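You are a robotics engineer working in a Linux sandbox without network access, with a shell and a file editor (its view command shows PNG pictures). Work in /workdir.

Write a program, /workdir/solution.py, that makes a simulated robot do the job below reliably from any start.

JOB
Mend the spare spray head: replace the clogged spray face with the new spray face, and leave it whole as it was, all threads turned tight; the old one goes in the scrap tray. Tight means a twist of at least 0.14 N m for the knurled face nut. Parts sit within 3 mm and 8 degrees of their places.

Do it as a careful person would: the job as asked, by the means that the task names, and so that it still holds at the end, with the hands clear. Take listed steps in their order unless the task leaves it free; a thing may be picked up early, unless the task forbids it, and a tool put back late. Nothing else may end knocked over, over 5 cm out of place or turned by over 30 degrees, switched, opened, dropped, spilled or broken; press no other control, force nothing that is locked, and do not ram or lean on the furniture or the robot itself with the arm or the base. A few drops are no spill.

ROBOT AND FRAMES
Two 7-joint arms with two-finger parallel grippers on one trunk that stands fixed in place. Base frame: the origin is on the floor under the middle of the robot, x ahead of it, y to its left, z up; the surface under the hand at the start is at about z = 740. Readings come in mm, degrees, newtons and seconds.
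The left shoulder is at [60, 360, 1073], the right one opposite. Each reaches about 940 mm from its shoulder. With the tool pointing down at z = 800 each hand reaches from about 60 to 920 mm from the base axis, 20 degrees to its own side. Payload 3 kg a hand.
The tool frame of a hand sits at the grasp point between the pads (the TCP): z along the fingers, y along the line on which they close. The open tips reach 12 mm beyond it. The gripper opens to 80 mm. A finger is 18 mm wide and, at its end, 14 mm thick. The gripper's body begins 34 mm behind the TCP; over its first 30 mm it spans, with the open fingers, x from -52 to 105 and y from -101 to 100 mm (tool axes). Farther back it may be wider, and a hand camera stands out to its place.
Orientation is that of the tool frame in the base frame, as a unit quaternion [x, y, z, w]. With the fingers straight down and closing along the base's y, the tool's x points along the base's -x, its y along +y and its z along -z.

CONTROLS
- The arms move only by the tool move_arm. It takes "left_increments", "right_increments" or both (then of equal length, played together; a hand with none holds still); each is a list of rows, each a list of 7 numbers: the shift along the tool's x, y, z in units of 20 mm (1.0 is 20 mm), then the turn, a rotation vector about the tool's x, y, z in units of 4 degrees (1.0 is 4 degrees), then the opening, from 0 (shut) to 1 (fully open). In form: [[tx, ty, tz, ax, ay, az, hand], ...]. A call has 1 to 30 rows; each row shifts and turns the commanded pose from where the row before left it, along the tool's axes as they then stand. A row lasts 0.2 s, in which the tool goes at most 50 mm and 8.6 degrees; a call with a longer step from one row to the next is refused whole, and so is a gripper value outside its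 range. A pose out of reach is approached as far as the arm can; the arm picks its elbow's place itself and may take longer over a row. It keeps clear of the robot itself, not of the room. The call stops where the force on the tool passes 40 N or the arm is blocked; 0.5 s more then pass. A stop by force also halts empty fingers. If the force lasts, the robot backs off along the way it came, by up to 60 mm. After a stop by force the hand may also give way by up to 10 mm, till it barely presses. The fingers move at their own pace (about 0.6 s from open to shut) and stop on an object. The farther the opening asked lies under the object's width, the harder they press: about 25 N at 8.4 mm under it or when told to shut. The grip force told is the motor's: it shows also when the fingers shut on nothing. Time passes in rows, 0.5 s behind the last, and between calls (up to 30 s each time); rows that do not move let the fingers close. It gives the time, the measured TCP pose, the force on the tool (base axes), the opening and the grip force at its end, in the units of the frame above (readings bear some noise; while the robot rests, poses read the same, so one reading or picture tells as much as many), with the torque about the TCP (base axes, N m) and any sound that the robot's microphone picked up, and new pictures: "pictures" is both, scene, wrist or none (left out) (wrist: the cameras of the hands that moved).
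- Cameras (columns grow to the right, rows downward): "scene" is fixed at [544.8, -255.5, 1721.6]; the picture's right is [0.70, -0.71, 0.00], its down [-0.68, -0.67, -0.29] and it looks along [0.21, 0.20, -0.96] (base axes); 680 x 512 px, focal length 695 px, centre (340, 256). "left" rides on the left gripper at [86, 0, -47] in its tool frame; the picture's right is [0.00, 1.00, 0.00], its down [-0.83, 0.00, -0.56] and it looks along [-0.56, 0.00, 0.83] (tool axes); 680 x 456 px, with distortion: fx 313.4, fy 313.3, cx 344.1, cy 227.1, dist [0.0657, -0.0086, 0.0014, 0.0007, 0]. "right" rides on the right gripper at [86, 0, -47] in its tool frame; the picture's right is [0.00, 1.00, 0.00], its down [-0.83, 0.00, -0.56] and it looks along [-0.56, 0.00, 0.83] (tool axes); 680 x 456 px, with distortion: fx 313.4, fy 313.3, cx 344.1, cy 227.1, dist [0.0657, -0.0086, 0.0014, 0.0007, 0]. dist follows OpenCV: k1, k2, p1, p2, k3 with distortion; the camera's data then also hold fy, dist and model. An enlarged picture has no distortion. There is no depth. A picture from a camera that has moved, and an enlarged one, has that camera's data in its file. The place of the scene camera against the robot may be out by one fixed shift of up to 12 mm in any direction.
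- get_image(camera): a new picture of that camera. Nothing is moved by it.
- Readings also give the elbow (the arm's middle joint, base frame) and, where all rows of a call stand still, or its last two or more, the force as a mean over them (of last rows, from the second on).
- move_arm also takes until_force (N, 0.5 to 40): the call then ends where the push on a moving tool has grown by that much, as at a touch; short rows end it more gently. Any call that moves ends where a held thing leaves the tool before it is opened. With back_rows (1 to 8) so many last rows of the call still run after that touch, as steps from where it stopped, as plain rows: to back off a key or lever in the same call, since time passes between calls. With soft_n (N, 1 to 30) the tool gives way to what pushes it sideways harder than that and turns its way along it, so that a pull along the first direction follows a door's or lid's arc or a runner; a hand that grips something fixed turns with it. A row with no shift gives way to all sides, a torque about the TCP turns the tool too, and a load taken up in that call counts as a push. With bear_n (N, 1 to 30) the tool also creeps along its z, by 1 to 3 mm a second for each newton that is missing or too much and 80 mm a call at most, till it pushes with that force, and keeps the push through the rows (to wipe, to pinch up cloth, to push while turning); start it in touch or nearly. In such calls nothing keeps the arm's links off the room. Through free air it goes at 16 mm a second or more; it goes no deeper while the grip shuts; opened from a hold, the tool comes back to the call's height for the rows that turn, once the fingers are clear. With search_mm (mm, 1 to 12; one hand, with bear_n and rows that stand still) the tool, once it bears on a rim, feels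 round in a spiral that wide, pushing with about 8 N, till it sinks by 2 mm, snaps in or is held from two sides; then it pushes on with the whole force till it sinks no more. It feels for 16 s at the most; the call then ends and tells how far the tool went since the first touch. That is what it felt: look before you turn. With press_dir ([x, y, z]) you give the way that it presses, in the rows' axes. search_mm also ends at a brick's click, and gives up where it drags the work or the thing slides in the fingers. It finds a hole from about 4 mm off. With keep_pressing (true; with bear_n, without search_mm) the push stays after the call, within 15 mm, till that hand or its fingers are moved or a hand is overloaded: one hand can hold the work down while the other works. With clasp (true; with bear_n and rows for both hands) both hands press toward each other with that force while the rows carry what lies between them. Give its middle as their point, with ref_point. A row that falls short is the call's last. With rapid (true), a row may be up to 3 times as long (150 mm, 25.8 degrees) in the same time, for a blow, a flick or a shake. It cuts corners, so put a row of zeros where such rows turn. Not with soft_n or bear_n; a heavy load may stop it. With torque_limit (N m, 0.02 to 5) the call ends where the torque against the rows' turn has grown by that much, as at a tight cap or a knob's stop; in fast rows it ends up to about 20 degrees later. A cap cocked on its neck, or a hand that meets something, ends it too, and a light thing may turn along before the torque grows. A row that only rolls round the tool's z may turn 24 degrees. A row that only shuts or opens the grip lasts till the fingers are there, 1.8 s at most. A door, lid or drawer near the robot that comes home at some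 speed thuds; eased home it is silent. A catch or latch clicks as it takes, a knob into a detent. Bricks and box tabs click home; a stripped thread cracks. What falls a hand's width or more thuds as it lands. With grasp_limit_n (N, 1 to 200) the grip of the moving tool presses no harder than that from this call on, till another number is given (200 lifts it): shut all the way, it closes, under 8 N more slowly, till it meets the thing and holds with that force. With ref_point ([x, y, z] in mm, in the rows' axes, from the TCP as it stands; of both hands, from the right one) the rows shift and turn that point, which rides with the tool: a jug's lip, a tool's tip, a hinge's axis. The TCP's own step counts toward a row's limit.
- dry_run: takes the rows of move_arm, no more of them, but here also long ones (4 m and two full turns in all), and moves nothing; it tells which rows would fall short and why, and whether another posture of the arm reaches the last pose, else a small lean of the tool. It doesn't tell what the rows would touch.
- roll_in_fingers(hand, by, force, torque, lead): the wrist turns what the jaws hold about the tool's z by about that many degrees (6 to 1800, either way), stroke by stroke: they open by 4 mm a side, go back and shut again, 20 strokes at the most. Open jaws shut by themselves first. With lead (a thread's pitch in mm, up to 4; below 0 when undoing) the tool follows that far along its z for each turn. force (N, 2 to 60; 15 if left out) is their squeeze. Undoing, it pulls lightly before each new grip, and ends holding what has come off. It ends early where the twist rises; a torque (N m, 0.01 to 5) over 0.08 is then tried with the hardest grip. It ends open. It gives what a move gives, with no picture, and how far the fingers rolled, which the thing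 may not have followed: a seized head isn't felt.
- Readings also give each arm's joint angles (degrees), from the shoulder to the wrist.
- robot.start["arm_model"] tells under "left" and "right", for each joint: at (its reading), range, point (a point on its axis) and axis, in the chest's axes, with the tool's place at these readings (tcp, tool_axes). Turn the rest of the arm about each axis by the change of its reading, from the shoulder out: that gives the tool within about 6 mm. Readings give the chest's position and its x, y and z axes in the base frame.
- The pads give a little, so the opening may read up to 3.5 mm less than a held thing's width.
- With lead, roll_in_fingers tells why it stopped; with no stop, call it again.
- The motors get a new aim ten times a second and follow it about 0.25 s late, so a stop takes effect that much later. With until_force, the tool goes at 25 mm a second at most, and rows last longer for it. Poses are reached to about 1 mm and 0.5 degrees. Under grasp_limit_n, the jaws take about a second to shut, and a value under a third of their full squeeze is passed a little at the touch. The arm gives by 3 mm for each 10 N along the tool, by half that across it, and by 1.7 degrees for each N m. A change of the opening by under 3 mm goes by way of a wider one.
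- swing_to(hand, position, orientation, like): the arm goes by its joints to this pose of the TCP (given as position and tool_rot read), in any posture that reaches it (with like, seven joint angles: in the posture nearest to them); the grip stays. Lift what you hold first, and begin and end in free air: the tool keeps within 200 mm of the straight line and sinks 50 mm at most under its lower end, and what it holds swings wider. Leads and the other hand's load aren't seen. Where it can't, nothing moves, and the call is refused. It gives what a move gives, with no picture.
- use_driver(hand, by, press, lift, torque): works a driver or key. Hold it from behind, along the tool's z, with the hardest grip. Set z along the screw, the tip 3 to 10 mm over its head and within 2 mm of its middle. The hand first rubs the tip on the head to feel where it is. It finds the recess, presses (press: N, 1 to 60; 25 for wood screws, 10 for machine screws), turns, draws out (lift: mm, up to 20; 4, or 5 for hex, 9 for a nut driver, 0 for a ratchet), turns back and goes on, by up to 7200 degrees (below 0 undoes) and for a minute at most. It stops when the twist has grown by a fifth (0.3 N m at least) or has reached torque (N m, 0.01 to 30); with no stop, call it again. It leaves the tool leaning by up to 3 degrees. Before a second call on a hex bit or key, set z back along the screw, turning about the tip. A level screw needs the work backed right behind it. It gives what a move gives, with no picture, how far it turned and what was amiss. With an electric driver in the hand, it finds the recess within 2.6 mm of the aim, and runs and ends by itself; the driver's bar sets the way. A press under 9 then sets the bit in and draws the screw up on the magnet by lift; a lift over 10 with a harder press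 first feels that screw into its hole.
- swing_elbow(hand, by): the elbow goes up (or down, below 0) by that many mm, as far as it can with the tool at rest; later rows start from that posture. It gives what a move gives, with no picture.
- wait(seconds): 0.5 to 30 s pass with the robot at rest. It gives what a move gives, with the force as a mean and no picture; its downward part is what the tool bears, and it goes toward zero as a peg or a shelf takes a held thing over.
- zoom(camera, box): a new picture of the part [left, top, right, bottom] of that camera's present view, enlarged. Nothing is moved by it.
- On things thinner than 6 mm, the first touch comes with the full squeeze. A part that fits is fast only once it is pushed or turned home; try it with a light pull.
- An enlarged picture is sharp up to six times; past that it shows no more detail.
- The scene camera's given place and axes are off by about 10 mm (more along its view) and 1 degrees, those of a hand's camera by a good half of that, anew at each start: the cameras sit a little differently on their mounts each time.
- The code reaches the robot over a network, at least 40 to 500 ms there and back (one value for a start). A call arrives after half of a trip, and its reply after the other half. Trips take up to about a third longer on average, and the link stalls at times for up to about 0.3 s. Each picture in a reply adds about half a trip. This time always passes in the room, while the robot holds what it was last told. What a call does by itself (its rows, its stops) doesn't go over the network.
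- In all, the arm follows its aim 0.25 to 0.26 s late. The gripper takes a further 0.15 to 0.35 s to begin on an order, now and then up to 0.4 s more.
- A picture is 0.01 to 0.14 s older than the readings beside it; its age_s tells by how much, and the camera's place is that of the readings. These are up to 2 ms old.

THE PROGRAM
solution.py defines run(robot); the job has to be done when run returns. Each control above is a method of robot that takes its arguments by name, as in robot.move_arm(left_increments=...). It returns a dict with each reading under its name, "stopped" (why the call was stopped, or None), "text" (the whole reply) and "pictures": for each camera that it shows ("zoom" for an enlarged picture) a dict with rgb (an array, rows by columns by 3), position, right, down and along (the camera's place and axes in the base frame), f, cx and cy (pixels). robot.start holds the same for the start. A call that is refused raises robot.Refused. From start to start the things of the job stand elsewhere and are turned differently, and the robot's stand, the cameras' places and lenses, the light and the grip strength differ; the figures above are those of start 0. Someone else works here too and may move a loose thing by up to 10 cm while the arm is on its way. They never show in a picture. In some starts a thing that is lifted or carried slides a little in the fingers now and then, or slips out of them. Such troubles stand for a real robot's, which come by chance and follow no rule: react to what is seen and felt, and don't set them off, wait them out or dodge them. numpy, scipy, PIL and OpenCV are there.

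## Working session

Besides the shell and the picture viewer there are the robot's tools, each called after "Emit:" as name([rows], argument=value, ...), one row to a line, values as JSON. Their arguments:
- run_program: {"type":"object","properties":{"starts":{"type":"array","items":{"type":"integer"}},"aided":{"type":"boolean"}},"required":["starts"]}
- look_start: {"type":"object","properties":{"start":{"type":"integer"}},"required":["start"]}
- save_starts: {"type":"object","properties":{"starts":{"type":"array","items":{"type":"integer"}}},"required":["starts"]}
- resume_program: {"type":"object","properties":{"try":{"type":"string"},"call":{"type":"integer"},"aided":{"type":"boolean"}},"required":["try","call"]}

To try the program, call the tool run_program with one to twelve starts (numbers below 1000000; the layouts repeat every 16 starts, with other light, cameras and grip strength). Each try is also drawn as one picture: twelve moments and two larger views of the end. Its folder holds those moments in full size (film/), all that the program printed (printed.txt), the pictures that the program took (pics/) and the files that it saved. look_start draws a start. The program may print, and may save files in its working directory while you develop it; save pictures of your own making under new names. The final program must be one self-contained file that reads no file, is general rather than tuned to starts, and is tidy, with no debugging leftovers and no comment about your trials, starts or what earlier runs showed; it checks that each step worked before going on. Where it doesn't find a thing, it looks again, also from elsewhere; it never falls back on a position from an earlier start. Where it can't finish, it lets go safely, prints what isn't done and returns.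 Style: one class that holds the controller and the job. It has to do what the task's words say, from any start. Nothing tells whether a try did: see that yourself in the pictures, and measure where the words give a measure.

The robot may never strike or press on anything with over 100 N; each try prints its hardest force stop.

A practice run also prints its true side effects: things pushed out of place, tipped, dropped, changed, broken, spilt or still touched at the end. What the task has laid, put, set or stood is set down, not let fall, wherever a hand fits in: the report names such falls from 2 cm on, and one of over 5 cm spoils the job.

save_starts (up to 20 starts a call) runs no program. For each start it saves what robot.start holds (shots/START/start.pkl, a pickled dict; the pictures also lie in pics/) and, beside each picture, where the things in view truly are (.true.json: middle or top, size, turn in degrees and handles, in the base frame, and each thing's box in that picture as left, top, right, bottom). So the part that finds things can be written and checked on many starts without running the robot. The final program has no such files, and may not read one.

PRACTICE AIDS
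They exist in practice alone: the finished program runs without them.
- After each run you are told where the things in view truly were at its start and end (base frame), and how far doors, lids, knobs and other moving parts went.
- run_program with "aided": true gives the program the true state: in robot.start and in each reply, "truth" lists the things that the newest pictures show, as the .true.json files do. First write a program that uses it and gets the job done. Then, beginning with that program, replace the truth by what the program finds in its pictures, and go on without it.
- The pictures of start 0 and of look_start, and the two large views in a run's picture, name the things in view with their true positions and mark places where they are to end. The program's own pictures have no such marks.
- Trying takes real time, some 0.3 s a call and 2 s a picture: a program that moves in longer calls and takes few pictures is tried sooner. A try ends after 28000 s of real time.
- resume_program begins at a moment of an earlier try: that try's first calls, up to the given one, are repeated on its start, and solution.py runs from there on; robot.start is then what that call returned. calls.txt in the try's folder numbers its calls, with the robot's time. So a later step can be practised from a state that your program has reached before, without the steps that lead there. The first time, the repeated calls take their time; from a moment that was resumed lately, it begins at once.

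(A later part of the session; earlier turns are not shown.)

```bash
cd /workdir && cat dev/base.py && cat dev/geo.py && cat dev/tv.py && cat solution.py | head -150; nproc; free -g
```

```text
import numpy as np, cv2, time, pickle
from scipy.spatial.transform import Rotation as Rot
from PIL import Image

def down(yaw=0.0):
    return Rot.from_euler('z', yaw, degrees=True) * Rot.from_quat([0,1,0,0])
SH={'left':np.array([60,360.]),'right':np.array([60,-360.])}
class C:
    def __init__(s, robot, hand='left'):
        s.r=robot; s.last=robot.start; s.h=hand; s.opens={h:min(1,max(0,robot.start[h+'_opening']/80)) for h in SH}; s.n=0
    def pose(s):
        return np.array(s.last[s.h+'_position']), Rot.from_quat(s.last[s.h+'_tool_rot'])
    def show(s,tag,*names):
        p,R=s.pose(); L=s.last; h=s.h
        e=(R*down().inv()).as_euler('xyz',degrees=True)
        keys=('time','left','right','chest')
        ex=' | '.join(l[:110] for l in L['text'].split('\n') if not l.startswith(keys))
        tr=' '.join(f"{t['name'][:9]}{[int(x) for x in t['centre']]}y{t['yaw']:.0f}t{t.get('tilt')}" for t in L.get('truth',[]) if 'centre' in t and any(k in t['name'] for k in names))
        F=L.get(h+'_mean force',L[h+'_contact_force'])
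        print(f"{tag} t{L['time']:.0f} p{p[0]:.1f},{p[1]:.1f},{p[2]:.1f} e{e[0]:.1f},{e[1]:.1f},{e[2]:.0f} F{F[0]:.1f},{F[1]:.1f},{F[2]:.1f} Tz{L[h+'_torque'][2]} o{L[h+'_opening']} g{L[h+'_grasp_force']} j3,7={L[h+'_joint angles'][2]:.0f},{L[h+'_joint angles'][6]:.0f} {ex} {tr}")
    def call(s,name,**k):
        r=getattr(s.r,name)(**k)
        if s.h+'_position' in r: s.last=r
        return r
    def rows(s,rows,**k):
        k.setdefault('pictures','none')
        rows=[[float(x) for x in r] for r in rows]
        while rows:
            r=s.call('move_arm',**{s.h+'_increments':rows[:30]},**k); rows=rows[30:]
            if r['stopped']: break
        return r
    def go(s,p=None,R=None,op=None,step=40,ang=8,hold=0,**k):
        p0,R0=s.pose()
        p=p0 if p is None else np.array(p,float); R=R0 if R is None else R
        if op is not None: s.opens[s.h]=op/80
        o=s.opens[s.h]
        rv=(R0.inv()*R).as_rotvec(degrees=True)
        n=int(max(1,np.ceil(np.linalg.norm(p-p0)/step),np.ceil(np.linalg.norm(rv)/ang)))
        rows=[];Rc=R0
        for i in range(n):
            rows.append([*(Rc.inv().apply((p-p0)/n)/20),*(rv/n/4),o])
            Rc=Rc*Rot.from_rotvec(rv/n,degrees=True)
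        rows+=[[0]*6+[o]]*hold
        return s.rows(rows,**k)
    def dz(s,d,step=2,hold=0,**k):
        n=int(np.ceil(abs(d)/step)); o=s.opens[s.h]
        return s.rows([[0,0,-d/n/20,0,0,0,o]]*n+[[0]*6+[o]]*hold,**k)
    def grip(s,op,**k):
        s.opens[s.h]=op/80
        return s.rows([[0]*6+[op/80]],**k)
    def roll(s,deg,dz=0,step=24,hold=0,**k):
        n=int(np.ceil(abs(deg)/step)); o=s.opens[s.h]
        return s.rows([[0,0,-dz/n/20,0,0,deg/n/4,o]]*n+[[0]*6+[o]]*hold,**k)
    def to(s,p=None,R=None,op=None,tol=0.5,**k):
        s.go(p,R,op,**k); E=[]
        for i in range(6):
            p1,R1=s.pose(); e=np.array(p)-p1; E.append(round(float(np.linalg.norm(e)),1))
            if np.linalg.norm(e)<tol or s.last['stopped']: break
            s.go(p1+0.7*e,R)
        print('   settle',E)
    def proj(s,pic,P):
        d=np.array(P,float)-pic['position']; z=d@pic['along']
        return np.array([pic['cx']+pic['f']*(d@pic['right'])/z, pic['cy']+pic['f']*(d@pic['down'])/z])
    def cam(s):
        p,R=s.pose()
        return dict(position=p+R.apply([86,0,-47]),right=R.apply([0,1,0]),down=R.apply([-.827,0,-.562]),along=R.apply([-.562,0,.827]),f=313.4,cx=344.1,cy=227.1)
    def zoomat(s,P,mm,name):
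        pic=s.cam(); u,v=s.proj(pic,P); H,W=456,680
        half=min(227,max(38,mm*313/((np.array(P)-pic['position'])@pic['along'])))
        hw=half*W/H
        u=min(max(u,hw),W-hw); v=min(max(v,half),H-half)
        z=s.r.zoom(camera=s.h,box=[int(u-hw),int(v-half),int(u+hw),int(v+half)])
        Image.fromarray(z['pictures']['zoom']['rgb']).save(name+'.png')
        pickle.dump(dict(pic=z['pictures']['zoom'],p=s.pose()[0],q=s.pose()[1].as_quat(),hand=s.h,truth=z.get('truth')),open(name+'.pkl','wb'))
        return z
    def where(s,name):
        return np.array([t for t in s.last['truth'] if name in t['name']][0]['centre'])
import pickle,numpy as np,cv2,sys
from scipy.spatial.transform import Rotation as Rot
from scipy.optimize import least_squares
from PIL import Image
def load(n,d='runs/006_start1'):
    D=pickle.load(open(f'{d}/{n}.pkl','rb')); p=D['pic']
    M=np.array([p['right'],p['down'],p['along']]).T; u,_,vt=np.linalg.svd(M)
    return dict(rgb=p['rgb'],o=np.array(p['position']),M=u@vt,f=p['f'],c=np.array([p['cx'],p['cy']]),p=D['p'],R=Rot.from_quat(D['q']))
def cam(v,cal):
    return v['o']+v['M']@cal[:3], v['M']@Rot.from_rotvec(cal[3:6],degrees=True).as_matrix(), v['f']*(1+cal[6]/100)
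def proj(v,P,cal):
    o,M,f=cam(v,cal); q=(P-o)@M; return v['c']+f*q[...,:2]/q[...,2:]
def back(v,uv,z,cal):
    o,M,f=cam(v,cal); d=np.c_[(uv-v['c'])/f,np.ones(len(uv))]@M.T; return o+d*((z-o[2])/d[:,2])[:,None]
def blobs(v,z,C,cal):
    g=cv2.cvtColor(v['rgb'],cv2.COLOR_RGB2GRAY).astype(np.float32); s=v['f']/np.linalg.norm(C-v['o'])
    k=int(4*s)|1; g=cv2.GaussianBlur(g,(0,0),1)
    cl=cv2.morphologyEx(g,cv2.MORPH_CLOSE,cv2.getStructuringElement(cv2.MORPH_ELLIPSE,(k,k))); b=(cl-g)/(cl+5)
    n,lab,st,ce=cv2.connectedComponentsWithStats((b>0.13).astype(np.uint8))
    a=st[:,4]/s**2; ok=(a>2)&(a<5.5)&(st[:,2]<3*s)&(st[:,3]<3*s)
    uv=ce[ok]; P=back(v,uv,z,cal); r=np.linalg.norm(P[:,:2]-C[:2],axis=1)
    return uv[r<26],P[r<26]
if __name__=='__main__':
    from itertools import product
    cal=np.zeros(7); V=[load(f'cal{i}') for i in range(8)]+[load('head_nonut'),load('head_face')]; C=np.array([610,-49,830.])
    def model(r1,r2,ph): 
        a=np.radians(ph+30*np.arange(12)); return np.concatenate([np.c_[r*np.cos(a),r*np.sin(a),0*a] for r in (r1,r2)])
    obs=[]
    for v in V:
        uv,P=blobs(v,830,C,cal); best=(0,)
        for ph in range(0,30,2):
            m=model(13.5,17.5,ph)
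            for c in (P[:,None]-m[None]).reshape(-1,3):
                if np.linalg.norm(c-C)>12: continue
                d=np.linalg.norm(P[:,None]-(m+c)[None],axis=2); sc=np.exp(-d.min(1)**2/1.0).sum()
                if sc>best[0]: best=(sc,ph,c,d)
        sc,ph,c,d=best; ok=d.min(1)<1.3; print(len(uv),ok.sum(),ph,c.round(1)); obs.append((uv[ok],d.argmin(1)[ok],ph))
    def res(x):
        out=[]
        for v,(uv,idx,ph) in zip(V,obs):
            k=30*round((ph-x[10])/30)
            out.append((proj(v,model(x[11],x[12],x[10]+k)[idx]+x[7:10],x[:7])-uv).ravel()*np.linalg.norm(C-v['o'])/v['f'])
        return np.concatenate(out)
    s=least_squares(res,np.r_[cal,C,obs[0][2],13.5,17.5],loss='soft_l1',f_scale=0.1); print(s.x.round(2),np.std(s.fun),np.median(abs(s.fun)))
    print((np.sqrt(np.diag(np.linalg.inv(s.jac.T@s.jac)))*np.std(s.fun)).round(2))
    np.save('dev/cal1.npy',s.x)
    for v in V[:3]: print(v['R'].inv().apply(v['o']-v['p']).round(2), (v['R'].as_matrix().T@v['M']).round(4).tolist())
import pickle,json,glob,sys,time,numpy as np
from types import SimpleNamespace as NS
exec(open('src/a_head.py').read()+open('src/b_vision.py').read())
def truth(s):
    T={}
    for f in glob.glob(f'shots/{s}/pics/*.true.json'):
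        for t in json.load(open(f))['things']: T[t['name']]=t
    return T
def job(s): return SprayHeadRepair(NS(start=pickle.load(open(f'shots/{s}/start.pkl','rb'))))
def f(r,t=None):
    if r is None: return 'None'
    s=f"{r.score:.2f} y{r.yaw:.0f}"
    return s+(f" d{(r.at[:2]-t['centre'][:2]).round()} dy{(r.yaw-t['yaw']+45)%90-45:.0f}" if t else f" {r.at[:2]}")
if __name__=='__main__':
  for s in range(16):
    J=job(s); T=truth(s); V=[J.as_view(J.lens[h],h) for h in HANDS]; t=time.process_time()
    J.leaflet=J.find_leaflet(V); t1=time.process_time()-t
    print(s,'leaf',f(J.leaflet),'tray',f(J.find_tray(V),T.get('scrap tray')),'plate',f(J.find_plate(V),T['spare spray valve']),'pan',f(J.find_pan(V),T.get('spare parts pan')),'new',[int(norm(p[:2]-T['new spray face']['centre'][:2])) for p in J.likely_places(J.new,V)],'t %.1f %.1f'%(t1,time.process_time()-t))
import numpy as np, cv2, time, pickle
from scipy.spatial.transform import Rotation as Rot
from PIL import Image

def down(yaw=0.0):
    return Rot.from_euler('z', yaw, degrees=True) * Rot.from_quat([0,1,0,0])
SH={'left':np.array([60,360.]),'right':np.array([60,-360.])}
class C:
    def __init__(s, robot, hand='left'):
        s.r=robot; s.last=robot.start; s.h=hand; s.opens={h:min(1,max(0,robot.start[h+'_opening']/80)) for h in SH}; s.n=0
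    def pose(s):
        return np.array(s.last[s.h+'_position']), Rot.from_quat(s.last[s.h+'_tool_rot'])
    def show(s,tag,*names):
        p,R=s.pose(); L=s.last; h=s.h
        e=(R*down().inv()).as_euler('xyz',degrees=True)
        keys=('time','left','right','chest')
        ex=' | '.join(l[:110] for l in L['text'].split('\n') if not l.startswith(keys))
        tr=' '.join(f"{t['name'][:9]}{[int(x) for x in t['centre']]}y{t['yaw']:.0f}t{t.get('tilt')}" for t in L.get('truth',[]) if 'centre' in t and any(k in t['name'] for k in names))
        F=L.get(h+'_mean force',L[h+'_contact_force'])
        print(f"{tag} t{L['time']:.0f} p{p[0]:.1f},{p[1]:.1f},{p[2]:.1f} e{e[0]:.1f},{e[1]:.1f},{e[2]:.0f} F{F[0]:.1f},{F[1]:.1f},{F[2]:.1f} Tz{L[h+'_torque'][2]} o{L[h+'_opening']} g{L[h+'_grasp_force']} j3,7={L[h+'_joint angles'][2]:.0f},{L[h+'_joint angles'][6]:.0f} {ex} {tr}")
    def call(s,name,**k):
        r=getattr(s.r,name)(**k)
        if s.h+'_position' in r: s.last=r
        return r
    def rows(s,rows,**k):
        k.setdefault('pictures','none')
        rows=[[float(x) for x in r] for r in rows]
        while rows:
            r=s.call('move_arm',**{s.h+'_increments':rows[:30]},**k); rows=rows[30:]
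            if r['stopped']: break
        return r
    def go(s,p=None,R=None,op=None,step=40,ang=8,hold=0,**k):
        p0,R0=s.pose()
        p=p0 if p is None else np.array(p,float); R=R0 if R is None else R
        if op is not None: s.opens[s.h]=op/80
        o=s.opens[s.h]
        rv=(R0.inv()*R).as_rotvec(degrees=True)
        n=int(max(1,np.ceil(np.linalg.norm(p-p0)/step),np.ceil(np.linalg.norm(rv)/ang)))
        rows=[];Rc=R0
        for i in range(n):
            rows.append([*(Rc.inv().apply((p-p0)/n)/20),*(rv/n/4),o])
            Rc=Rc*Rot.from_rotvec(rv/n,degrees=True)
        rows+=[[0]*6+[o]]*hold
        return s.rows(rows,**k)
    def dz(s,d,step=2,hold=0,**k):
        n=int(np.ceil(abs(d)/step)); o=s.opens[s.h]
        return s.rows([[0,0,-d/n/20,0,0,0,o]]*n+[[0]*6+[o]]*hold,**k)
    def grip(s,op,**k):
        s.opens[s.h]=op/80
        return s.rows([[0]*6+[op/80]],**k)
    def roll(s,deg,dz=0,step=24,hold=0,**k):
        n=int(np.ceil(abs(deg)/step)); o=s.opens[s.h]
        return s.rows([[0,0,-dz/n/20,0,0,deg/n/4,o]]*n+[[0]*6+[o]]*hold,**k)
    def to(s,p=None,R=None,op=None,tol=0.5,**k):
        s.go(p,R,op,**k); E=[]
        for i in range(6):
            p1,R1=s.pose(); e=np.array(p)-p1; E.append(round(float(np.linalg.norm(e)),1))
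            if np.linalg.norm(e)<tol or s.last['stopped']: break
            s.go(p1+0.7*e,R)
        print('   settle',E)
    def proj(s,pic,P):
        d=np.array(P,float)-pic['position']; z=d@pic['along']
        return np.array([pic['cx']+pic['f']*(d@pic['right'])/z, pic['cy']+pic['f']*(d@pic['down'])/z])
    def cam(s):
        p,R=s.pose()
        return dict(position=p+R.apply([86,0,-47]),right=R.apply([0,1,0]),down=R.apply([-.827,0,-.562]),along=R.apply([-.562,0,.827]),f=313.4,cx=344.1,cy=227.1)
    def zoomat(s,P,mm,name):
        pic=s.cam(); u,v=s.proj(pic,P); H,W=456,680
        half=min(227,max(38,mm*313/((np.array(P)-pic['position'])@pic['along'])))
        hw=half*W/H
        u=min(max(u,hw),W-hw); v=min(max(v,half),H-half)
        z=s.r.zoom(camera=s.h,box=[int(u-hw),int(v-half),int(u+hw),int(v+half)])
        Image.fromarray(z['pictures']['zoom']['rgb']).save(name+'.png')
        pickle.dump(dict(pic=z['pictures']['zoom'],p=s.pose()[0],q=s.pose()[1].as_quat(),hand=s.h,truth=z.get('truth')),open(name+'.pkl','wb'))
        return z
    def where(s,name):
        return np.array([t for t in s.last['truth'] if name in t['name']][0]['centre'])

def run(robot):
    c=C(robot,'left'); c.opens['left']=0
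    c.show('start','clog','ring','nut','valve')
    H=np.array([610,-48.5,0.]); Z=lambda z:H+[0,0,z]
    for off in ([0,0,0],[1.5,0,0],[0,2.5,0]):
        c.to(Z(858)+off,down(0),tol=0.6); c.show('hover %s'%off,'clog')
        c.dz(-31,step=3,until_force=6,hold=3); c.show('down','clog','valve')
        c.dz(30,step=6)
    c.go(Z(890)); S=np.array([470,-100,0.])
    c.go(S+[0,0,890]); c.show('carry'); c.go(S+[0,0,760]); c.dz(-12,until_force=3); c.show('touch','clog'); c.grip(70); c.go(S+[0,0,820]); c.zoomat(S+[0,0,752],40,'old_table'); c.go(S+[0,0,900])
    F=np.array([731,-86,0.])
    c.go(Z(900)); c.go(Z(900),down(90)); c.go(F+[0,0,900],down(170)); c.show('over new','new')
    c.go(F+[0,0,830]); c.zoomat(F+[0,0,752],40,'new_table')
    c.to(F+[0,0,754],down(170),tol=0.8); c.grip(0,grasp_limit_n=25); c.show('grip','new','leaf')
    c.dz(12); c.zoomat(c.pose()[0],35,'new_held0')
    c.go(F+[0,0,880]); c.show('up','new'); c.go(Z(880),down(90)); c.show('carry','new'); c.go(Z(880),down(0)); c.show('over','new'); c.zoomat(c.pose()[0],35,'new_held')
    c.to(Z(860),down(0),tol=0.6); c.show('hover','new')
    c.dz(-32,step=3,until_force=6,hold=3); c.show('down','new','valve')
    c.grip(70); c.go(Z(890),op=80); c.show('placed','new'); c.zoomat(Z(830),42,'head_new')
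    robot.get_image(camera='scene'); c.call('wait',seconds=0.5)
    Q=c.where('ring'); c.go(Q*[1,1,0]+[0,0,890]); c.go(Q+[0,0,70]); c.zoomat(Q,50,'ring_parked')
    c.to(Q+[0,0,5],down(0),tol=0.8); c.grip(0,grasp_limit_n=40); c.show('ring grip','ring')
    c.go(Q*[1,1,0]+[0,0,875]); c.show('up','ring'); c.go(Z(875)); c.show('over','ring'); c.zoomat(c.pose()[0],50,'ring_held')
    c.to(Z(854)+[1.5,0,0],down(0),tol=0.6); c.show('hover','ring')
    c.dz(-32,step=3,until_force=6,hold=3); c.show('down','ring','valve','new')
    for i in range(6):
        c.dz(-1.5,hold=3); c.show('push','ring','valve')
        if c.last['left_mean force'][2]>28: break
    c.grip(80); c.go(Z(890)); c.show('placed','ring'); c.zoomat(Z(834),42,'head_ring')
    N=c.where('nut'); c.go(N*[1,1,0]+[0,0,890],op=45); c.to(N*[1,1,0]+[0,0,758],down(0),tol=0.6); c.grip(0,grasp_limit_n=20); c.show('nut grip','nut')
    c.go(N*[1,1,0]+[0,0,875]); c.show('up','nut'); c.go(Z(875)); c.show('over','nut'); c.zoomat(c.pose()[0],30,'nut_held')
    c.go(Z(875),down(40)); c.to(Z(864),down(40),tol=0.5); c.show('hover','nut')
    c.dz(-14,step=2,until_force=4,hold=3); c.show('down','nut','valve')
    for i in range(13):
        c.roll(240,dz=-0.67,torque_limit=0.1,hold=3); c.show('rolled','nut','valve')
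        if c.last['stopped']: break
        p=c.pose()[0]
        c.grip(34); c.roll(-240); c.go(Z(p[2]),down(40)); c.grip(0); c.show('regrip','nut')
2
               total        used        free      shared  buff/cache   available
Mem:               3           0           3           0           0           3
Swap:              0           0           0
```

```bash
cd /workdir && cat runs/007_start1/printed.txt | cut -c1-260 | head -80; echo; cat runs/006_start1/printed.txt | cut -c1-220 | head -120
```

```text
start t181 p610.0,-50.7,910.7 e0.1,0.1,0 F-0.9,-0.2,-0.2 Tz0.01 o0.0 g0.1 j3,7=11,42 2.41 times; it has an f, cx and cy of its own spare spr[613, -88, 791]y-86t0 bumper ri[507, 141, 754]y99t180 knurled f[480, 40, 750]y105t0 clogged s[610, -49, 824]y-86t0
   settle [1.0, 0.6]
hover [0, 0, 0] t183 p610.5,-48.7,857.8 e0.2,-0.2,-0 F1.3,-0.2,-0.2 Tz-0.01 o0.0 g0.1 j3,7=10,42 stops so far: 1, the hardest at 40 N clogged s[610, -49, 824]y-86t0
down t184 p610.5,-48.7,854.4 e0.2,-0.2,-0 F0.0,-0.4,-0.3 Tz0.02 o0.0 g0.1 j3,7=10,42 stops so far: 1, the hardest at 40 N | stopped in row 4 (left hand): the force on the tool changed by as much as was asked; the commanded pose now li spare spr[613, -88, 791]y
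   settle [1.3, 0.6]
hover [1.5, 0, 0] t188 p611.6,-48.1,857.6 e-0.1,0.1,-0 F-0.3,-0.5,0.3 Tz0.04 o0.0 g0.0 j3,7=10,41 stops so far: 1, the hardest at 40 N clogged s[610, -49, 824]y-86t0
down t189 p611.7,-48.2,854.2 e-0.0,0.1,-0 F-0.1,0.6,0.1 Tz0.01 o0.0 g0.1 j3,7=10,42 stops so far: 1, the hardest at 40 N | stopped in row 4 (left hand): the force on the tool changed by as much as was asked; the commanded pose now li spare spr[613, -88, 791]y-
   settle [1.5, 1.1, 0.5]
hover [0, 2.5, 0] t193 p609.5,-45.9,858.0 e-0.1,0.1,-0 F0.3,0.7,0.5 Tz0.01 o0.0 g0.0 j3,7=10,41 stops so far: 1, the hardest at 40 N clogged s[610, -49, 824]y-86t0
down t195 p609.4,-45.9,854.2 e-0.1,0.1,-0 F0.5,-0.4,0.4 Tz0.01 o0.0 g0.0 j3,7=10,41 stops so far: 1, the hardest at 40 N | stopped in row 4 (left hand): the force on the tool changed by as much as was asked; the commanded pose now li spare spr[613, -88, 791]y-
carry t199 p469.9,-100.4,889.1 e-0.1,-0.0,-0 F-0.9,0.0,0.7 Tz-0.03 o0.0 g0.0 j3,7=14,54 stops so far: 1, the hardest at 40 N 
touch t202 p470.1,-99.4,752.1 e-0.0,0.1,-0 F-0.5,-0.5,0.3 Tz-0.01 o0.0 g0.1 j3,7=10,56 stops so far: 1, the hardest at 40 N | stopped in row 6 (left hand): the force on the tool changed by as much as was asked; the commanded pose now li clogged s[610, -49, 824
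over new t214 p647.0,-58.9,899.4 e-0.2,0.0,114 F0.0,-0.2,0.2 Tz-0.03 o69.7 g0.0 j3,7=-86,118 stops so far: 1, the hardest at 40 N new spray[731, -86, 746]y-29t0
   settle [163.6, 163.7, 163.6, 163.6, 163.6, 163.6]
grip t224 p652.5,-62.0,894.7 e-0.2,-0.1,114 F0.1,0.1,-0.1 Tz0.04 o0.0 g18.6 j3,7=-93,119 stops so far: 1, the hardest at 40 N new spray[731, -86, 746]y-29t0 spray hea[963, -121, 873]y-85t0
up t227 p652.4,-61.8,906.4 e-0.2,-0.1,114 F0.0,-0.2,0.5 Tz0.0 o0.0 g18.8 j3,7=-95,119 stops so far: 1, the hardest at 40 N new spray[731, -86, 746]y-29t0
carry t228 p610.1,-49.1,880.4 e-0.1,0.2,90 F0.3,-0.8,-0.1 Tz-0.03 o0.0 g19.0 j3,7=-85,91 stops so far: 1, the hardest at 40 N new spray[731, -86, 746]y-29t0
over t232 p609.9,-49.1,880.8 e0.1,-0.1,-0 F0.6,0.0,-0.4 Tz0.0 o0.0 g18.6 j3,7=-82,2 stops so far: 1, the hardest at 40 N new spray[731, -86, 746]y-29t0
   settle [0.4]
hover t233 p609.8,-48.4,860.3 e0.1,-0.1,-0 F0.5,0.0,-0.4 Tz-0.01 o0.0 g19.4 j3,7=-81,2 stops so far: 1, the hardest at 40 N new spray[731, -86, 746]y-29t0
down t234 p610.4,-48.8,854.2 e0.1,-0.1,-0 F-0.6,-0.4,0.1 Tz0.01 o0.0 g19.5 j3,7=-80,2 stops so far: 1, the hardest at 40 N | stopped in row 4 (left hand): the force on the tool changed by as much as was asked; the commanded pose now li spare spr[613, -88, 791]
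placed t238 p610.0,-47.8,889.3 e0.1,-0.1,0 F0.2,-0.2,-0.1 Tz-0.03 o80.0 g0.0 j3,7=-82,2 stops so far: 1, the hardest at 40 N new spray[731, -86, 746]y-29t0
   settle [1.5, 0.6]
ring grip t247 p506.9,141.0,759.5 e0.1,-0.1,-0 F-0.1,0.1,0.1 Tz0.01 o58.9 g24.9 j3,7=-72,-24 stops so far: 1, the hardest at 40 N bumper ri[507, 141, 754]y99t180
up t248 p507.4,142.2,876.4 e-0.2,-0.0,-0 F1.1,0.8,-1.1 Tz-0.01 o58.9 g24.9 j3,7=-87,-22 stops so far: 1, the hardest at 40 N bumper ri[508, 142, 871]y99t180
over t250 p610.3,-48.4,873.0 e-0.1,0.1,-0 F1.2,0.4,-0.3 Tz-0.03 o58.9 g24.4 j3,7=-81,2 stops so far: 1, the hardest at 40 N bumper ri[611, -48, 868]y99t180
   settle [0.3]
hover t251 p611.7,-48.7,853.8 e-0.2,0.0,0 F1.1,0.3,0.1 Tz0.03 o58.9 g24.8 j3,7=-80,2 stops so far: 1, the hardest at 40 N bumper ri[612, -49, 848]y99t180
down t253 p611.8,-48.5,849.5 e-0.2,0.0,0 F0.6,0.2,0.5 Tz0.01 o58.9 g24.9 j3,7=-79,2 stops so far: 1, the hardest at 40 N | stopped in row 5 (left hand): the force on the tool changed by as much as was asked; the commanded pose now li spare spr[613, -88, 791]y-
push t254 p611.8,-48.5,849.4 e-0.1,0.0,0 F-0.2,0.0,2.5 Tz-0.01 o58.9 g25.4 j3,7=-79,2 stops so far: 1, the hardest at 40 N spare spr[613, -88, 791]y-86t0 bumper ri[612, -49, 844]y99t180
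push t256 p611.9,-48.6,849.4 e0.0,0.0,0 F-0.9,0.6,6.8 Tz0.04 o58.9 g24.8 j3,7=-79,2 stops so far: 1, the hardest at 40 N spare spr[613, -88, 791]y-86t0 bumper ri[612, -49, 844]y99t180
push t257 p611.9,-48.6,849.3 e-0.0,-0.1,0 F0.5,1.3,8.2 Tz-0.02 o58.9 g25.1 j3,7=-79,2 stops so far: 1, the hardest at 40 N spare spr[613, -88, 791]y-86t0 bumper ri[612, -49, 844]y99t180
push t258 p611.9,-48.7,849.3 e0.0,0.0,0 F-2.5,1.7,12.3 Tz0.0 o58.9 g24.9 j3,7=-79,2 stops so far: 1, the hardest at 40 N spare spr[613, -88, 791]y-86t0 bumper ri[612, -49, 844]y99t180
push t260 p612.0,-48.7,849.3 e-0.0,-0.1,0 F-3.5,1.6,14.5 Tz-0.01 o58.9 g25.4 j3,7=-79,2 stops so far: 1, the hardest at 40 N spare spr[613, -88, 791]y-86t0 bumper ri[613, -49, 844]y99t180
push t261 p612.1,-48.8,849.3 e-0.0,-0.1,0 F-4.1,1.8,16.1 Tz-0.01 o58.9 g25.8 j3,7=-79,2 stops so far: 1, the hardest at 40 N spare spr[613, -88, 791]y-86t0 bumper ri[613, -49, 844]y99t180
placed t265 p608.9,-49.2,880.4 e-0.2,0.0,0 F0.2,-0.7,-0.7 Tz0.03 o79.9 g0.2 j3,7=-80,2 stops so far: 1, the hardest at 40 N bumper ri[613, -49, 844]y99t180
   settle [0.7, 1.1, 0.7, 0.8, 0.6]
nut grip t274 p479.9,40.4,757.9 e0.2,-0.2,0 F-0.0,-0.2,-0.2 Tz-0.03 o0.0 g5.5 j3,7=-72,-11 stops so far: 1, the hardest at 40 N knurled f[487, -55, 750]y105t0
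up t275 p481.0,39.3,874.4 e0.2,-0.3,0 F0.9,0.4,-0.9 Tz0.03 o0.0 g4.7 j3,7=-85,-9 stops so far: 1, the hardest at 40 N knurled f[487, -55, 750]y105t0
over t276 p609.8,-46.8,876.1 e0.5,-0.0,0 F-0.1,0.2,0.9 Tz0.01 o0.0 g4.3 j3,7=-81,2 stops so far: 1, the hardest at 40 N knurled f[487, -55, 750]y105t0
   settle [0.5, 0.9, 0.9, 0.6, 0.6, 0.9]
hover t285 p610.0,-48.3,864.2 e-0.2,-0.3,40 F0.0,-0.4,-0.4 Tz0.0 o0.0 g4.8 j3,7=-81,42 stops so far: 1, the hardest at 40 N knurled f[487, -55, 750]y105t0
down t287 p610.0,-48.2,854.2 e-0.2,-0.3,40 F0.5,-0.1,0.1 Tz0.0 o0.0 g5.2 j3,7=-80,42 stops so far: 1, the hardest at 40 N | stopped in row 7 (left hand): the force on the tool changed by as much as was asked; the commanded pose now li spare spr[613, -88, 791]y
rolled t290 p609.6,-49.1,854.3 e-0.1,0.1,160 F-0.5,-0.1,3.0 Tz0.01 o0.0 g4.8 j3,7=-68,-196 stops so far: 1, the hardest at 40 N spare spr[613, -88, 791]y-86t0 knurled f[487, -55, 750]y105t0
regrip t301 p610.7,-48.3,854.3 e-0.2,0.3,40 F-0.2,-0.3,-0.1 Tz0.04 o0.0 g3.1 j3,7=-80,41 stops so far: 1, the hardest at 40 N knurled f[487, -55, 750]y105t0
rolled t304 p610.2,-48.0,854.3 e0.3,0.1,159 F-0.9,-0.5,3.3 Tz0.0 o0.0 g2.3 j3,7=-68,-197 stops so far: 1, the hardest at 40 N spare spr[613, -88, 791]y-86t0 knurled f[487, -55, 750]y105t0
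regrip t315 p610.4,-48.5,854.3 e0.1,0.3,40 F0.1,-0.0,0.5 Tz0.02 o0.0 g9.9 j3,7=-80,42 stops so far: 1, the hardest at 40 N knurled f[487, -55, 750]y105t0
rolled t318 p609.6,-47.9,854.4 e0.1,-0.1,159 F-0.8,0.3,6.2 Tz-0.04 o0.0 g10.6 j3,7=-68,-196 stops so far: 1, the hardest at 40 N spare spr[613, -88, 791]y-86t0 knurled f[487, -55, 750]y105t0
regrip t330 p609.1,-49.5,852.0 e-0.1,0.0,39 F2.1,-1.6,1.2 Tz-0.02 o5.5 g24.8 j3,7=-80,41 stops so far: 1, the hardest at 40 N knurled f[487, -55, 750]y105t0
rolled t333 p609.5,-48.2,851.3 e0.0,-0.1,159 F0.3,0.7,0.3 Tz-0.03 o5.5 g25.3 j3,7=-68,-197 stops so far: 1, the hardest at 40 N spare spr[613, -88, 791]y-86t0 knurled f[487, -55, 750]y105t0
regrip t344 p609.7,-48.7,849.4 e0.1,0.1,39 F0.1,-0.1,0.9 Tz-0.02 o5.5 g25.0 j3,7=-79,41 stops so far: 1, the hardest at 40 N knurled f[487, -55, 750]y105t0
rolled t349 p610.6,-47.9,850.6 e-0.1,-0.0,159 F2.2,1.6,0.1 Tz0.01 o5.1 g25.3 j3,7=-69,-197 stops so far: 1, the hardest at 40 N spare spr[613, -88, 791]y-86t0 knurled f[487, -55, 750]y105t0
regrip t360 p610.1,-48.1,848.3 e0.1,-0.0,40 F0.9,-0.6,1.8 Tz0.02 o5.5 g25.0 j3,7=-80,41 stops so far: 1, the hardest at 40 N knurled f[487, -55, 750]y105t0
rolled t364 p610.1,-47.7,848.1 e-0.1,-0.0,159 F0.0,3.0,0.3 Tz-0.01 o5.5 g25.2 j3,7=-68,-196 stops so far: 1, the hardest at 40 N spare spr[613, -88, 791]y-86t0 knurled f[487, -55, 750]y105t0
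regrip t376 p609.6,-47.9,846.3 e0.3,0.1,40 F-1.6,2.1,2.6 Tz0.05 o5.4 g23.8 j3,7=-79,41 stops so far: 1, the hardest at 40 N knurled f[487, -55, 750]y105t0
rolled t381 p610.0,-47.3,845.7 e-0.1,-0.1,159 F-0.1,3.5,0.4 Tz0.05 o5.4 g23.7 j3,7=-69,-197 stops so far: 1, the hardest at 40 N spare spr[613, -87, 791]y-86t0 knurled f[487, -55, 750]y105t0
regrip t392 p609.9,-47.9,845.9 e0.0,0.1,40 F-2.0,1.5,3.5 Tz0.0 o5.5 g24.5 j3,7=-80,41 stops so far: 1, the hardest at 40 N knurled f[487, -55, 750]y105t0
rolled t395 p610.2,-47.1,844.1 e0.0,-0.2,159 F-2.0,4.6,2.1 Tz0.05 o5.5 g24.8 j3,7=-69,-197 stops so far: 1, the hardest at 40 N spare spr[614, -87, 791]y-86t0 knurled f[487, -55, 750]y105t0
regrip t406 p610.2,-47.9,844.1 e0.0,0.0,40 F-1.7,1.1,2.6 Tz0.04 o5.4 g25.6 j3,7=-80,41 stops so far: 1, the hardest at 40 N knurled f[487, -55, 750]y105t0
rolled t411 p610.3,-46.9,843.0 e-0.0,0.1,159 F-0.2,4.0,2.8 Tz-0.02 o5.4 g25.5 j3,7=-69,-197 stops so far: 1, the hardest at 40 N spare spr[614, -87, 791]y-86t0 knurled f[487, -55, 750]y105t0
regrip t422 p609.5,-48.0,843.3 e0.0,0.0,40 F-3.5,1.3,3.7 Tz0.01 o5.6 g20.1 j3,7=-79,41 stops so far: 1, the hardest at 40 N knurled f[487, -55, 750]y105t0
rolled t425 p609.9,-47.1,842.7 e-0.0,-0.1,-162 F0.5,0.8,0.8 Tz0.08 o5.2 g20.3 j3,7=-71,-159 stops so far: 1, the hardest at 40 N | stopped in row 9 (left hand): the torque grew by the amount asked; the commanded pose is now the measured one spare spr[614, -87,

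wound t28 p609.9,-49.2,890.1 e-0.1,0.3,160 F1.0,0.3,0.2 Tz-0.02 o39.9 g0.0 j3,7=46,-142  
   settle [0.6, 0.5]
at nut t31 p610.2,-49.4,847.9 e0.2,-0.2,160 F0.5,-0.6,0.8 Tz-0.01 o39.9 g0.0 j3,7=43,-142  
grip t32 p610.2,-48.7,847.9 e0.3,-0.2,160 F0.2,0.8,0.2 Tz0.0 o21.8 g19.4 j3,7=43,-142  
rolled t35 p610.5,-48.4,849.0 e0.0,0.1,40 F0.0,2.9,0.6 Tz0.0 o21.2 g18.8 j3,7=2,77  spare spr[613, -89, 791]y-86t0 knurled f[610, -49, 841]y147t0
back t40 p609.4,-49.0,849.1 e0.2,-0.2,160 F0.9,-0.1,0.8 Tz0.01 o34.4 g0.0 j3,7=44,-141  knurled f[610, -49, 841]y147t0
grip t41 p609.7,-48.5,848.8 e0.0,-0.2,160 F-0.0,0.1,0.2 Tz-0.01 o21.3 g18.8 j3,7=44,-141  
rolled t44 p610.7,-48.4,849.4 e-0.0,-0.1,40 F2.5,0.3,0.2 Tz0.03 o21.2 g18.9 j3,7=2,78  spare spr[613, -89, 791]y-86t0 knurled f[610, -49, 842]y27t0
back t49 p610.0,-49.1,849.6 e-0.3,-0.3,160 F-1.3,0.1,0.5 Tz0.0 o34.0 g0.0 j3,7=44,-141  knurled f[610, -49, 842]y27t0
grip t50 p610.1,-48.8,849.5 e-0.3,-0.3,160 F0.2,0.0,0.1 Tz0.0 o21.1 g19.1 j3,7=44,-141  
rolled t53 p610.4,-48.8,850.3 e0.1,0.3,40 F0.2,-0.4,0.4 Tz0.0 o21.1 g19.0 j3,7=2,78  spare spr[613, -89, 791]y-86t0 knurled f[610, -49, 842]y-93t0
back t58 p609.8,-49.6,849.7 e0.5,-0.3,160 F-0.4,-0.5,-1.0 Tz-0.01 o34.4 g0.0 j3,7=44,-141  knurled f[610, -49, 842]y-94t0
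grip t59 p610.2,-48.7,849.8 e0.3,-0.3,160 F0.2,0.7,0.3 Tz0.04 o21.0 g19.5 j3,7=44,-141  
rolled t62 p610.3,-48.6,850.5 e-0.1,0.1,41 F-1.8,3.6,-0.1 Tz0.05 o20.9 g19.4 j3,7=2,78  spare spr[613, -88, 791]y-86t0 knurled f[610, -49, 843]y146t0
back t67 p610.6,-48.4,851.2 e-0.2,0.2,160 F0.3,-0.2,-0.2 Tz0.05 o34.0 g0.1 j3,7=44,-140  knurled f[610, -49, 843]y146t0
grip t68 p610.3,-48.8,850.4 e-0.2,0.2,160 F0.1,-0.4,0.4 Tz0.06 o21.1 g19.7 j3,7=44,-140  
rolled t71 p610.0,-48.5,851.4 e-0.0,-0.1,40 F-3.2,-2.3,0.2 Tz0.02 o21.1 g19.7 j3,7=2,78  spare spr[613, -88, 791]y-86t0 knurled f[610, -49, 844]y26t0
back t76 p610.9,-48.5,851.4 e-0.0,0.2,160 F0.1,0.0,0.1 Tz-0.01 o34.0 g0.0 j3,7=44,-140  knurled f[610, -49, 844]y26t0
grip t77 p610.8,-48.6,852.6 e0.1,0.2,160 F-0.2,0.0,1.3 Tz0.02 o21.3 g18.6 j3,7=44,-141  
rolled t80 p609.7,-48.9,853.3 e-0.1,0.1,40 F-3.4,-1.7,1.3 Tz0.04 o21.3 g19.0 j3,7=3,78  spare spr[613, -88, 791]y-86t0 knurled f[610, -48, 844]y-94t0
back t85 p610.6,-48.2,850.9 e-0.1,-0.1,160 F-0.2,0.7,0.2 Tz-0.02 o34.2 g0.0 j3,7=44,-141  knurled f[610, -49, 844]y-94t0
grip t86 p610.5,-48.5,851.0 e-0.1,-0.1,160 F-0.9,-0.4,0.3 Tz0.01 o21.1 g19.5 j3,7=44,-141  
rolled t89 p610.1,-48.6,851.6 e-0.1,0.1,41 F-3.1,-2.0,-1.6 Tz0.05 o21.0 g19.3 j3,7=3,78  spare spr[613, -88, 791]y-86t0 knurled f[610, -48, 845]y146t0
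pull t91 p610.1,-48.6,851.6 e-0.0,0.3,40 F-1.5,-3.3,-5.7 Tz0.02 o21.0 g19.4 j3,7=3,78  spare spr[613, -88, 791]y-86t0 knurled f[610, -48, 845]y146t0
back t97 p610.2,-48.4,851.9 e-0.0,0.2,160 F0.2,-0.4,-0.4 Tz0.02 o34.2 g0.0 j3,7=43,-141  knurled f[610, -48, 845]y146t0
grip t99 p610.2,-48.6,851.2 e-0.2,-0.0,160 F-0.2,0.0,0.1 Tz0.04 o21.3 g19.2 j3,7=43,-141  
rolled t101 p610.1,-48.7,852.1 e-0.0,-0.1,40 F-1.7,-2.1,-0.3 Tz0.01 o21.2 g19.4 j3,7=2,78  spare spr[613, -88, 791]y-86t0 knurled f[610, -48, 846]y26t0
pull t103 p610.1,-48.7,852.1 e-0.0,-0.1,40 F1.8,-2.4,-6.3 Tz0.01 o21.2 g20.0 j3,7=2,78  spare spr[613, -88, 791]y-86t0 knurled f[610, -48, 846]y26t0
back t110 p610.0,-48.7,852.7 e-0.3,-0.3,160 F0.2,0.1,0.6 Tz-0.03 o34.4 g0.0 j3,7=44,-141  knurled f[610, -48, 846]y26t0
grip t112 p610.1,-48.6,852.9 e-0.3,-0.3,160 F0.0,0.4,-0.1 Tz0.01 o21.5 g19.6 j3,7=44,-141  
rolled t114 p610.2,-48.6,853.5 e0.1,0.1,40 F2.2,0.3,-0.1 Tz0.0 o21.5 g19.6 j3,7=2,78  spare spr[613, -88, 791]y-86t0 knurled f[610, -48, 846]y-94t0
pull t116 p610.2,-48.6,853.5 e0.3,0.1,40 F4.8,-0.8,-5.5 Tz0.0 o21.5 g19.3 j3,7=2,78  spare spr[613, -88, 791]y-86t0 knurled f[610, -48, 846]y-94t0
back t122 p609.2,-49.3,855.3 e-0.2,-0.2,159 F-0.9,-0.1,-1.2 Tz0.02 o34.3 g0.2 j3,7=45,-141  knurled f[610, -48, 846]y-94t0
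grip t124 p609.5,-48.4,855.0 e-0.3,-0.1,160 F0.3,1.8,0.4 Tz0.02 o21.0 g19.4 j3,7=44,-141  
rolled t126 p610.3,-48.1,856.2 e-0.0,-0.1,40 F1.6,-1.0,0.3 Tz-0.02 o21.0 g19.2 j3,7=3,78  spare spr[613, -88, 791]y-86t0 knurled f[610, -48, 847]y145t0
pull t128 p609.9,-48.3,858.6 e0.0,0.0,40 F2.6,0.4,-1.6 Tz0.01 o21.0 g19.4 j3,7=3,78  spare spr[613, -88, 791]y-86t0 knurled f[609, -49, 850]y145t0
pull more t130 p609.9,-49.4,871.0 e0.0,0.0,40 F-0.3,0.2,-0.5 Tz-0.02 o21.0 g19.6 j3,7=3,78  knurled f[609, -50, 862]y145t0
low t136 p479.7,39.3,765.9 e0.0,0.2,0 F-0.1,-0.5,-1.0 Tz0.04 o21.0 g19.7 j3,7=8,45  knurled f[479, 39, 757]y105t0
touch t138 p480.1,39.7,759.2 e0.0,0.2,0 F0.6,-0.4,-0.2 Tz0.04 o21.0 g19.0 j3,7=8,45 stopped in row 6 (left hand): the force on the tool changed by as much as was asked; the commanded pose now li knurled f[479, 40, 751]y1
open t139 p480.1,39.7,759.2 e0.0,0.2,0 F-0.0,0.2,0.2 Tz-0.01 o45.3 g0.1 j3,7=8,45  knurled f[479, 40, 750]y105t0
above t140 p480.5,40.5,809.9 e0.0,0.2,0 F-0.2,0.2,0.0 Tz-0.01 o79.9 g0.1 j3,7=10,44  knurled f[479, 40, 750]y105t0
   settle [1.0, 1.0, 0.5, 1.0, 0.6, 0.9]
ring grip t153 p610.3,-48.5,827.7 e0.3,0.1,0 F-0.0,0.3,-0.1 Tz-0.02 o58.8 g19.9 j3,7=9,42  bumper ri[610, -48, 820]y-86t0
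pull t155 p610.5,-49.0,833.6 e0.3,0.1,0 F0.0,0.1,-0.2 Tz-0.03 o58.8 g20.0 j3,7=9,42 heard: pop spare spr[613, -88, 791]y-86t0 bumper ri[610, -49, 821]y-86t0
up t157 p610.7,-48.6,893.4 e0.3,0.1,0 F-0.2,0.1,-0.3 Tz0.0 o58.8 g19.5 j3,7=10,41  bumper ri[610, -49, 881]y-86t0 clogged s[610, -49, 824]y-86t0
touch t163 p480.7,139.3,754.1 e0.0,0.0,0 F-1.0,-0.8,0.6 Tz0.02 o0.2 g14.6 j3,7=5,35  bumper ri[546, 41, 754]y-84t0
above t166 p479.5,140.0,820.4 e0.0,0.0,0 F-0.7,0.0,-0.2 Tz0.02 o80.1 g0.1 j3,7=8,32  bumper ri[546, 41, 754]y-84t0
   settle [1.5, 0.7, 0.8, 0.6, 0.6, 0.7]
face grip t180 p609.6,-49.2,829.9 e0.5,-0.3,-0 F0.0,0.2,0.0 Tz0.02 o47.5 g14.1 j3,7=9,42  clogged s[610, -49, 824]y-86t0
pull t182 p609.6,-49.2,836.3 e0.3,-0.2,-0 F-0.1,-0.1,-0.1 Tz-0.02 o47.5 g13.5 j3,7=9,42  spare spr[613, -88, 791]y-86t0 clogged s[610, -49, 830]y-86t0
up t184 p609.2,-48.2,886.1 e0.3,-0.3,0 F0.4,0.4,-1.1 Tz0.01 o47.5 g13.6 j3,7=10,42  clogged s[610, -48, 880]y-86t0
```

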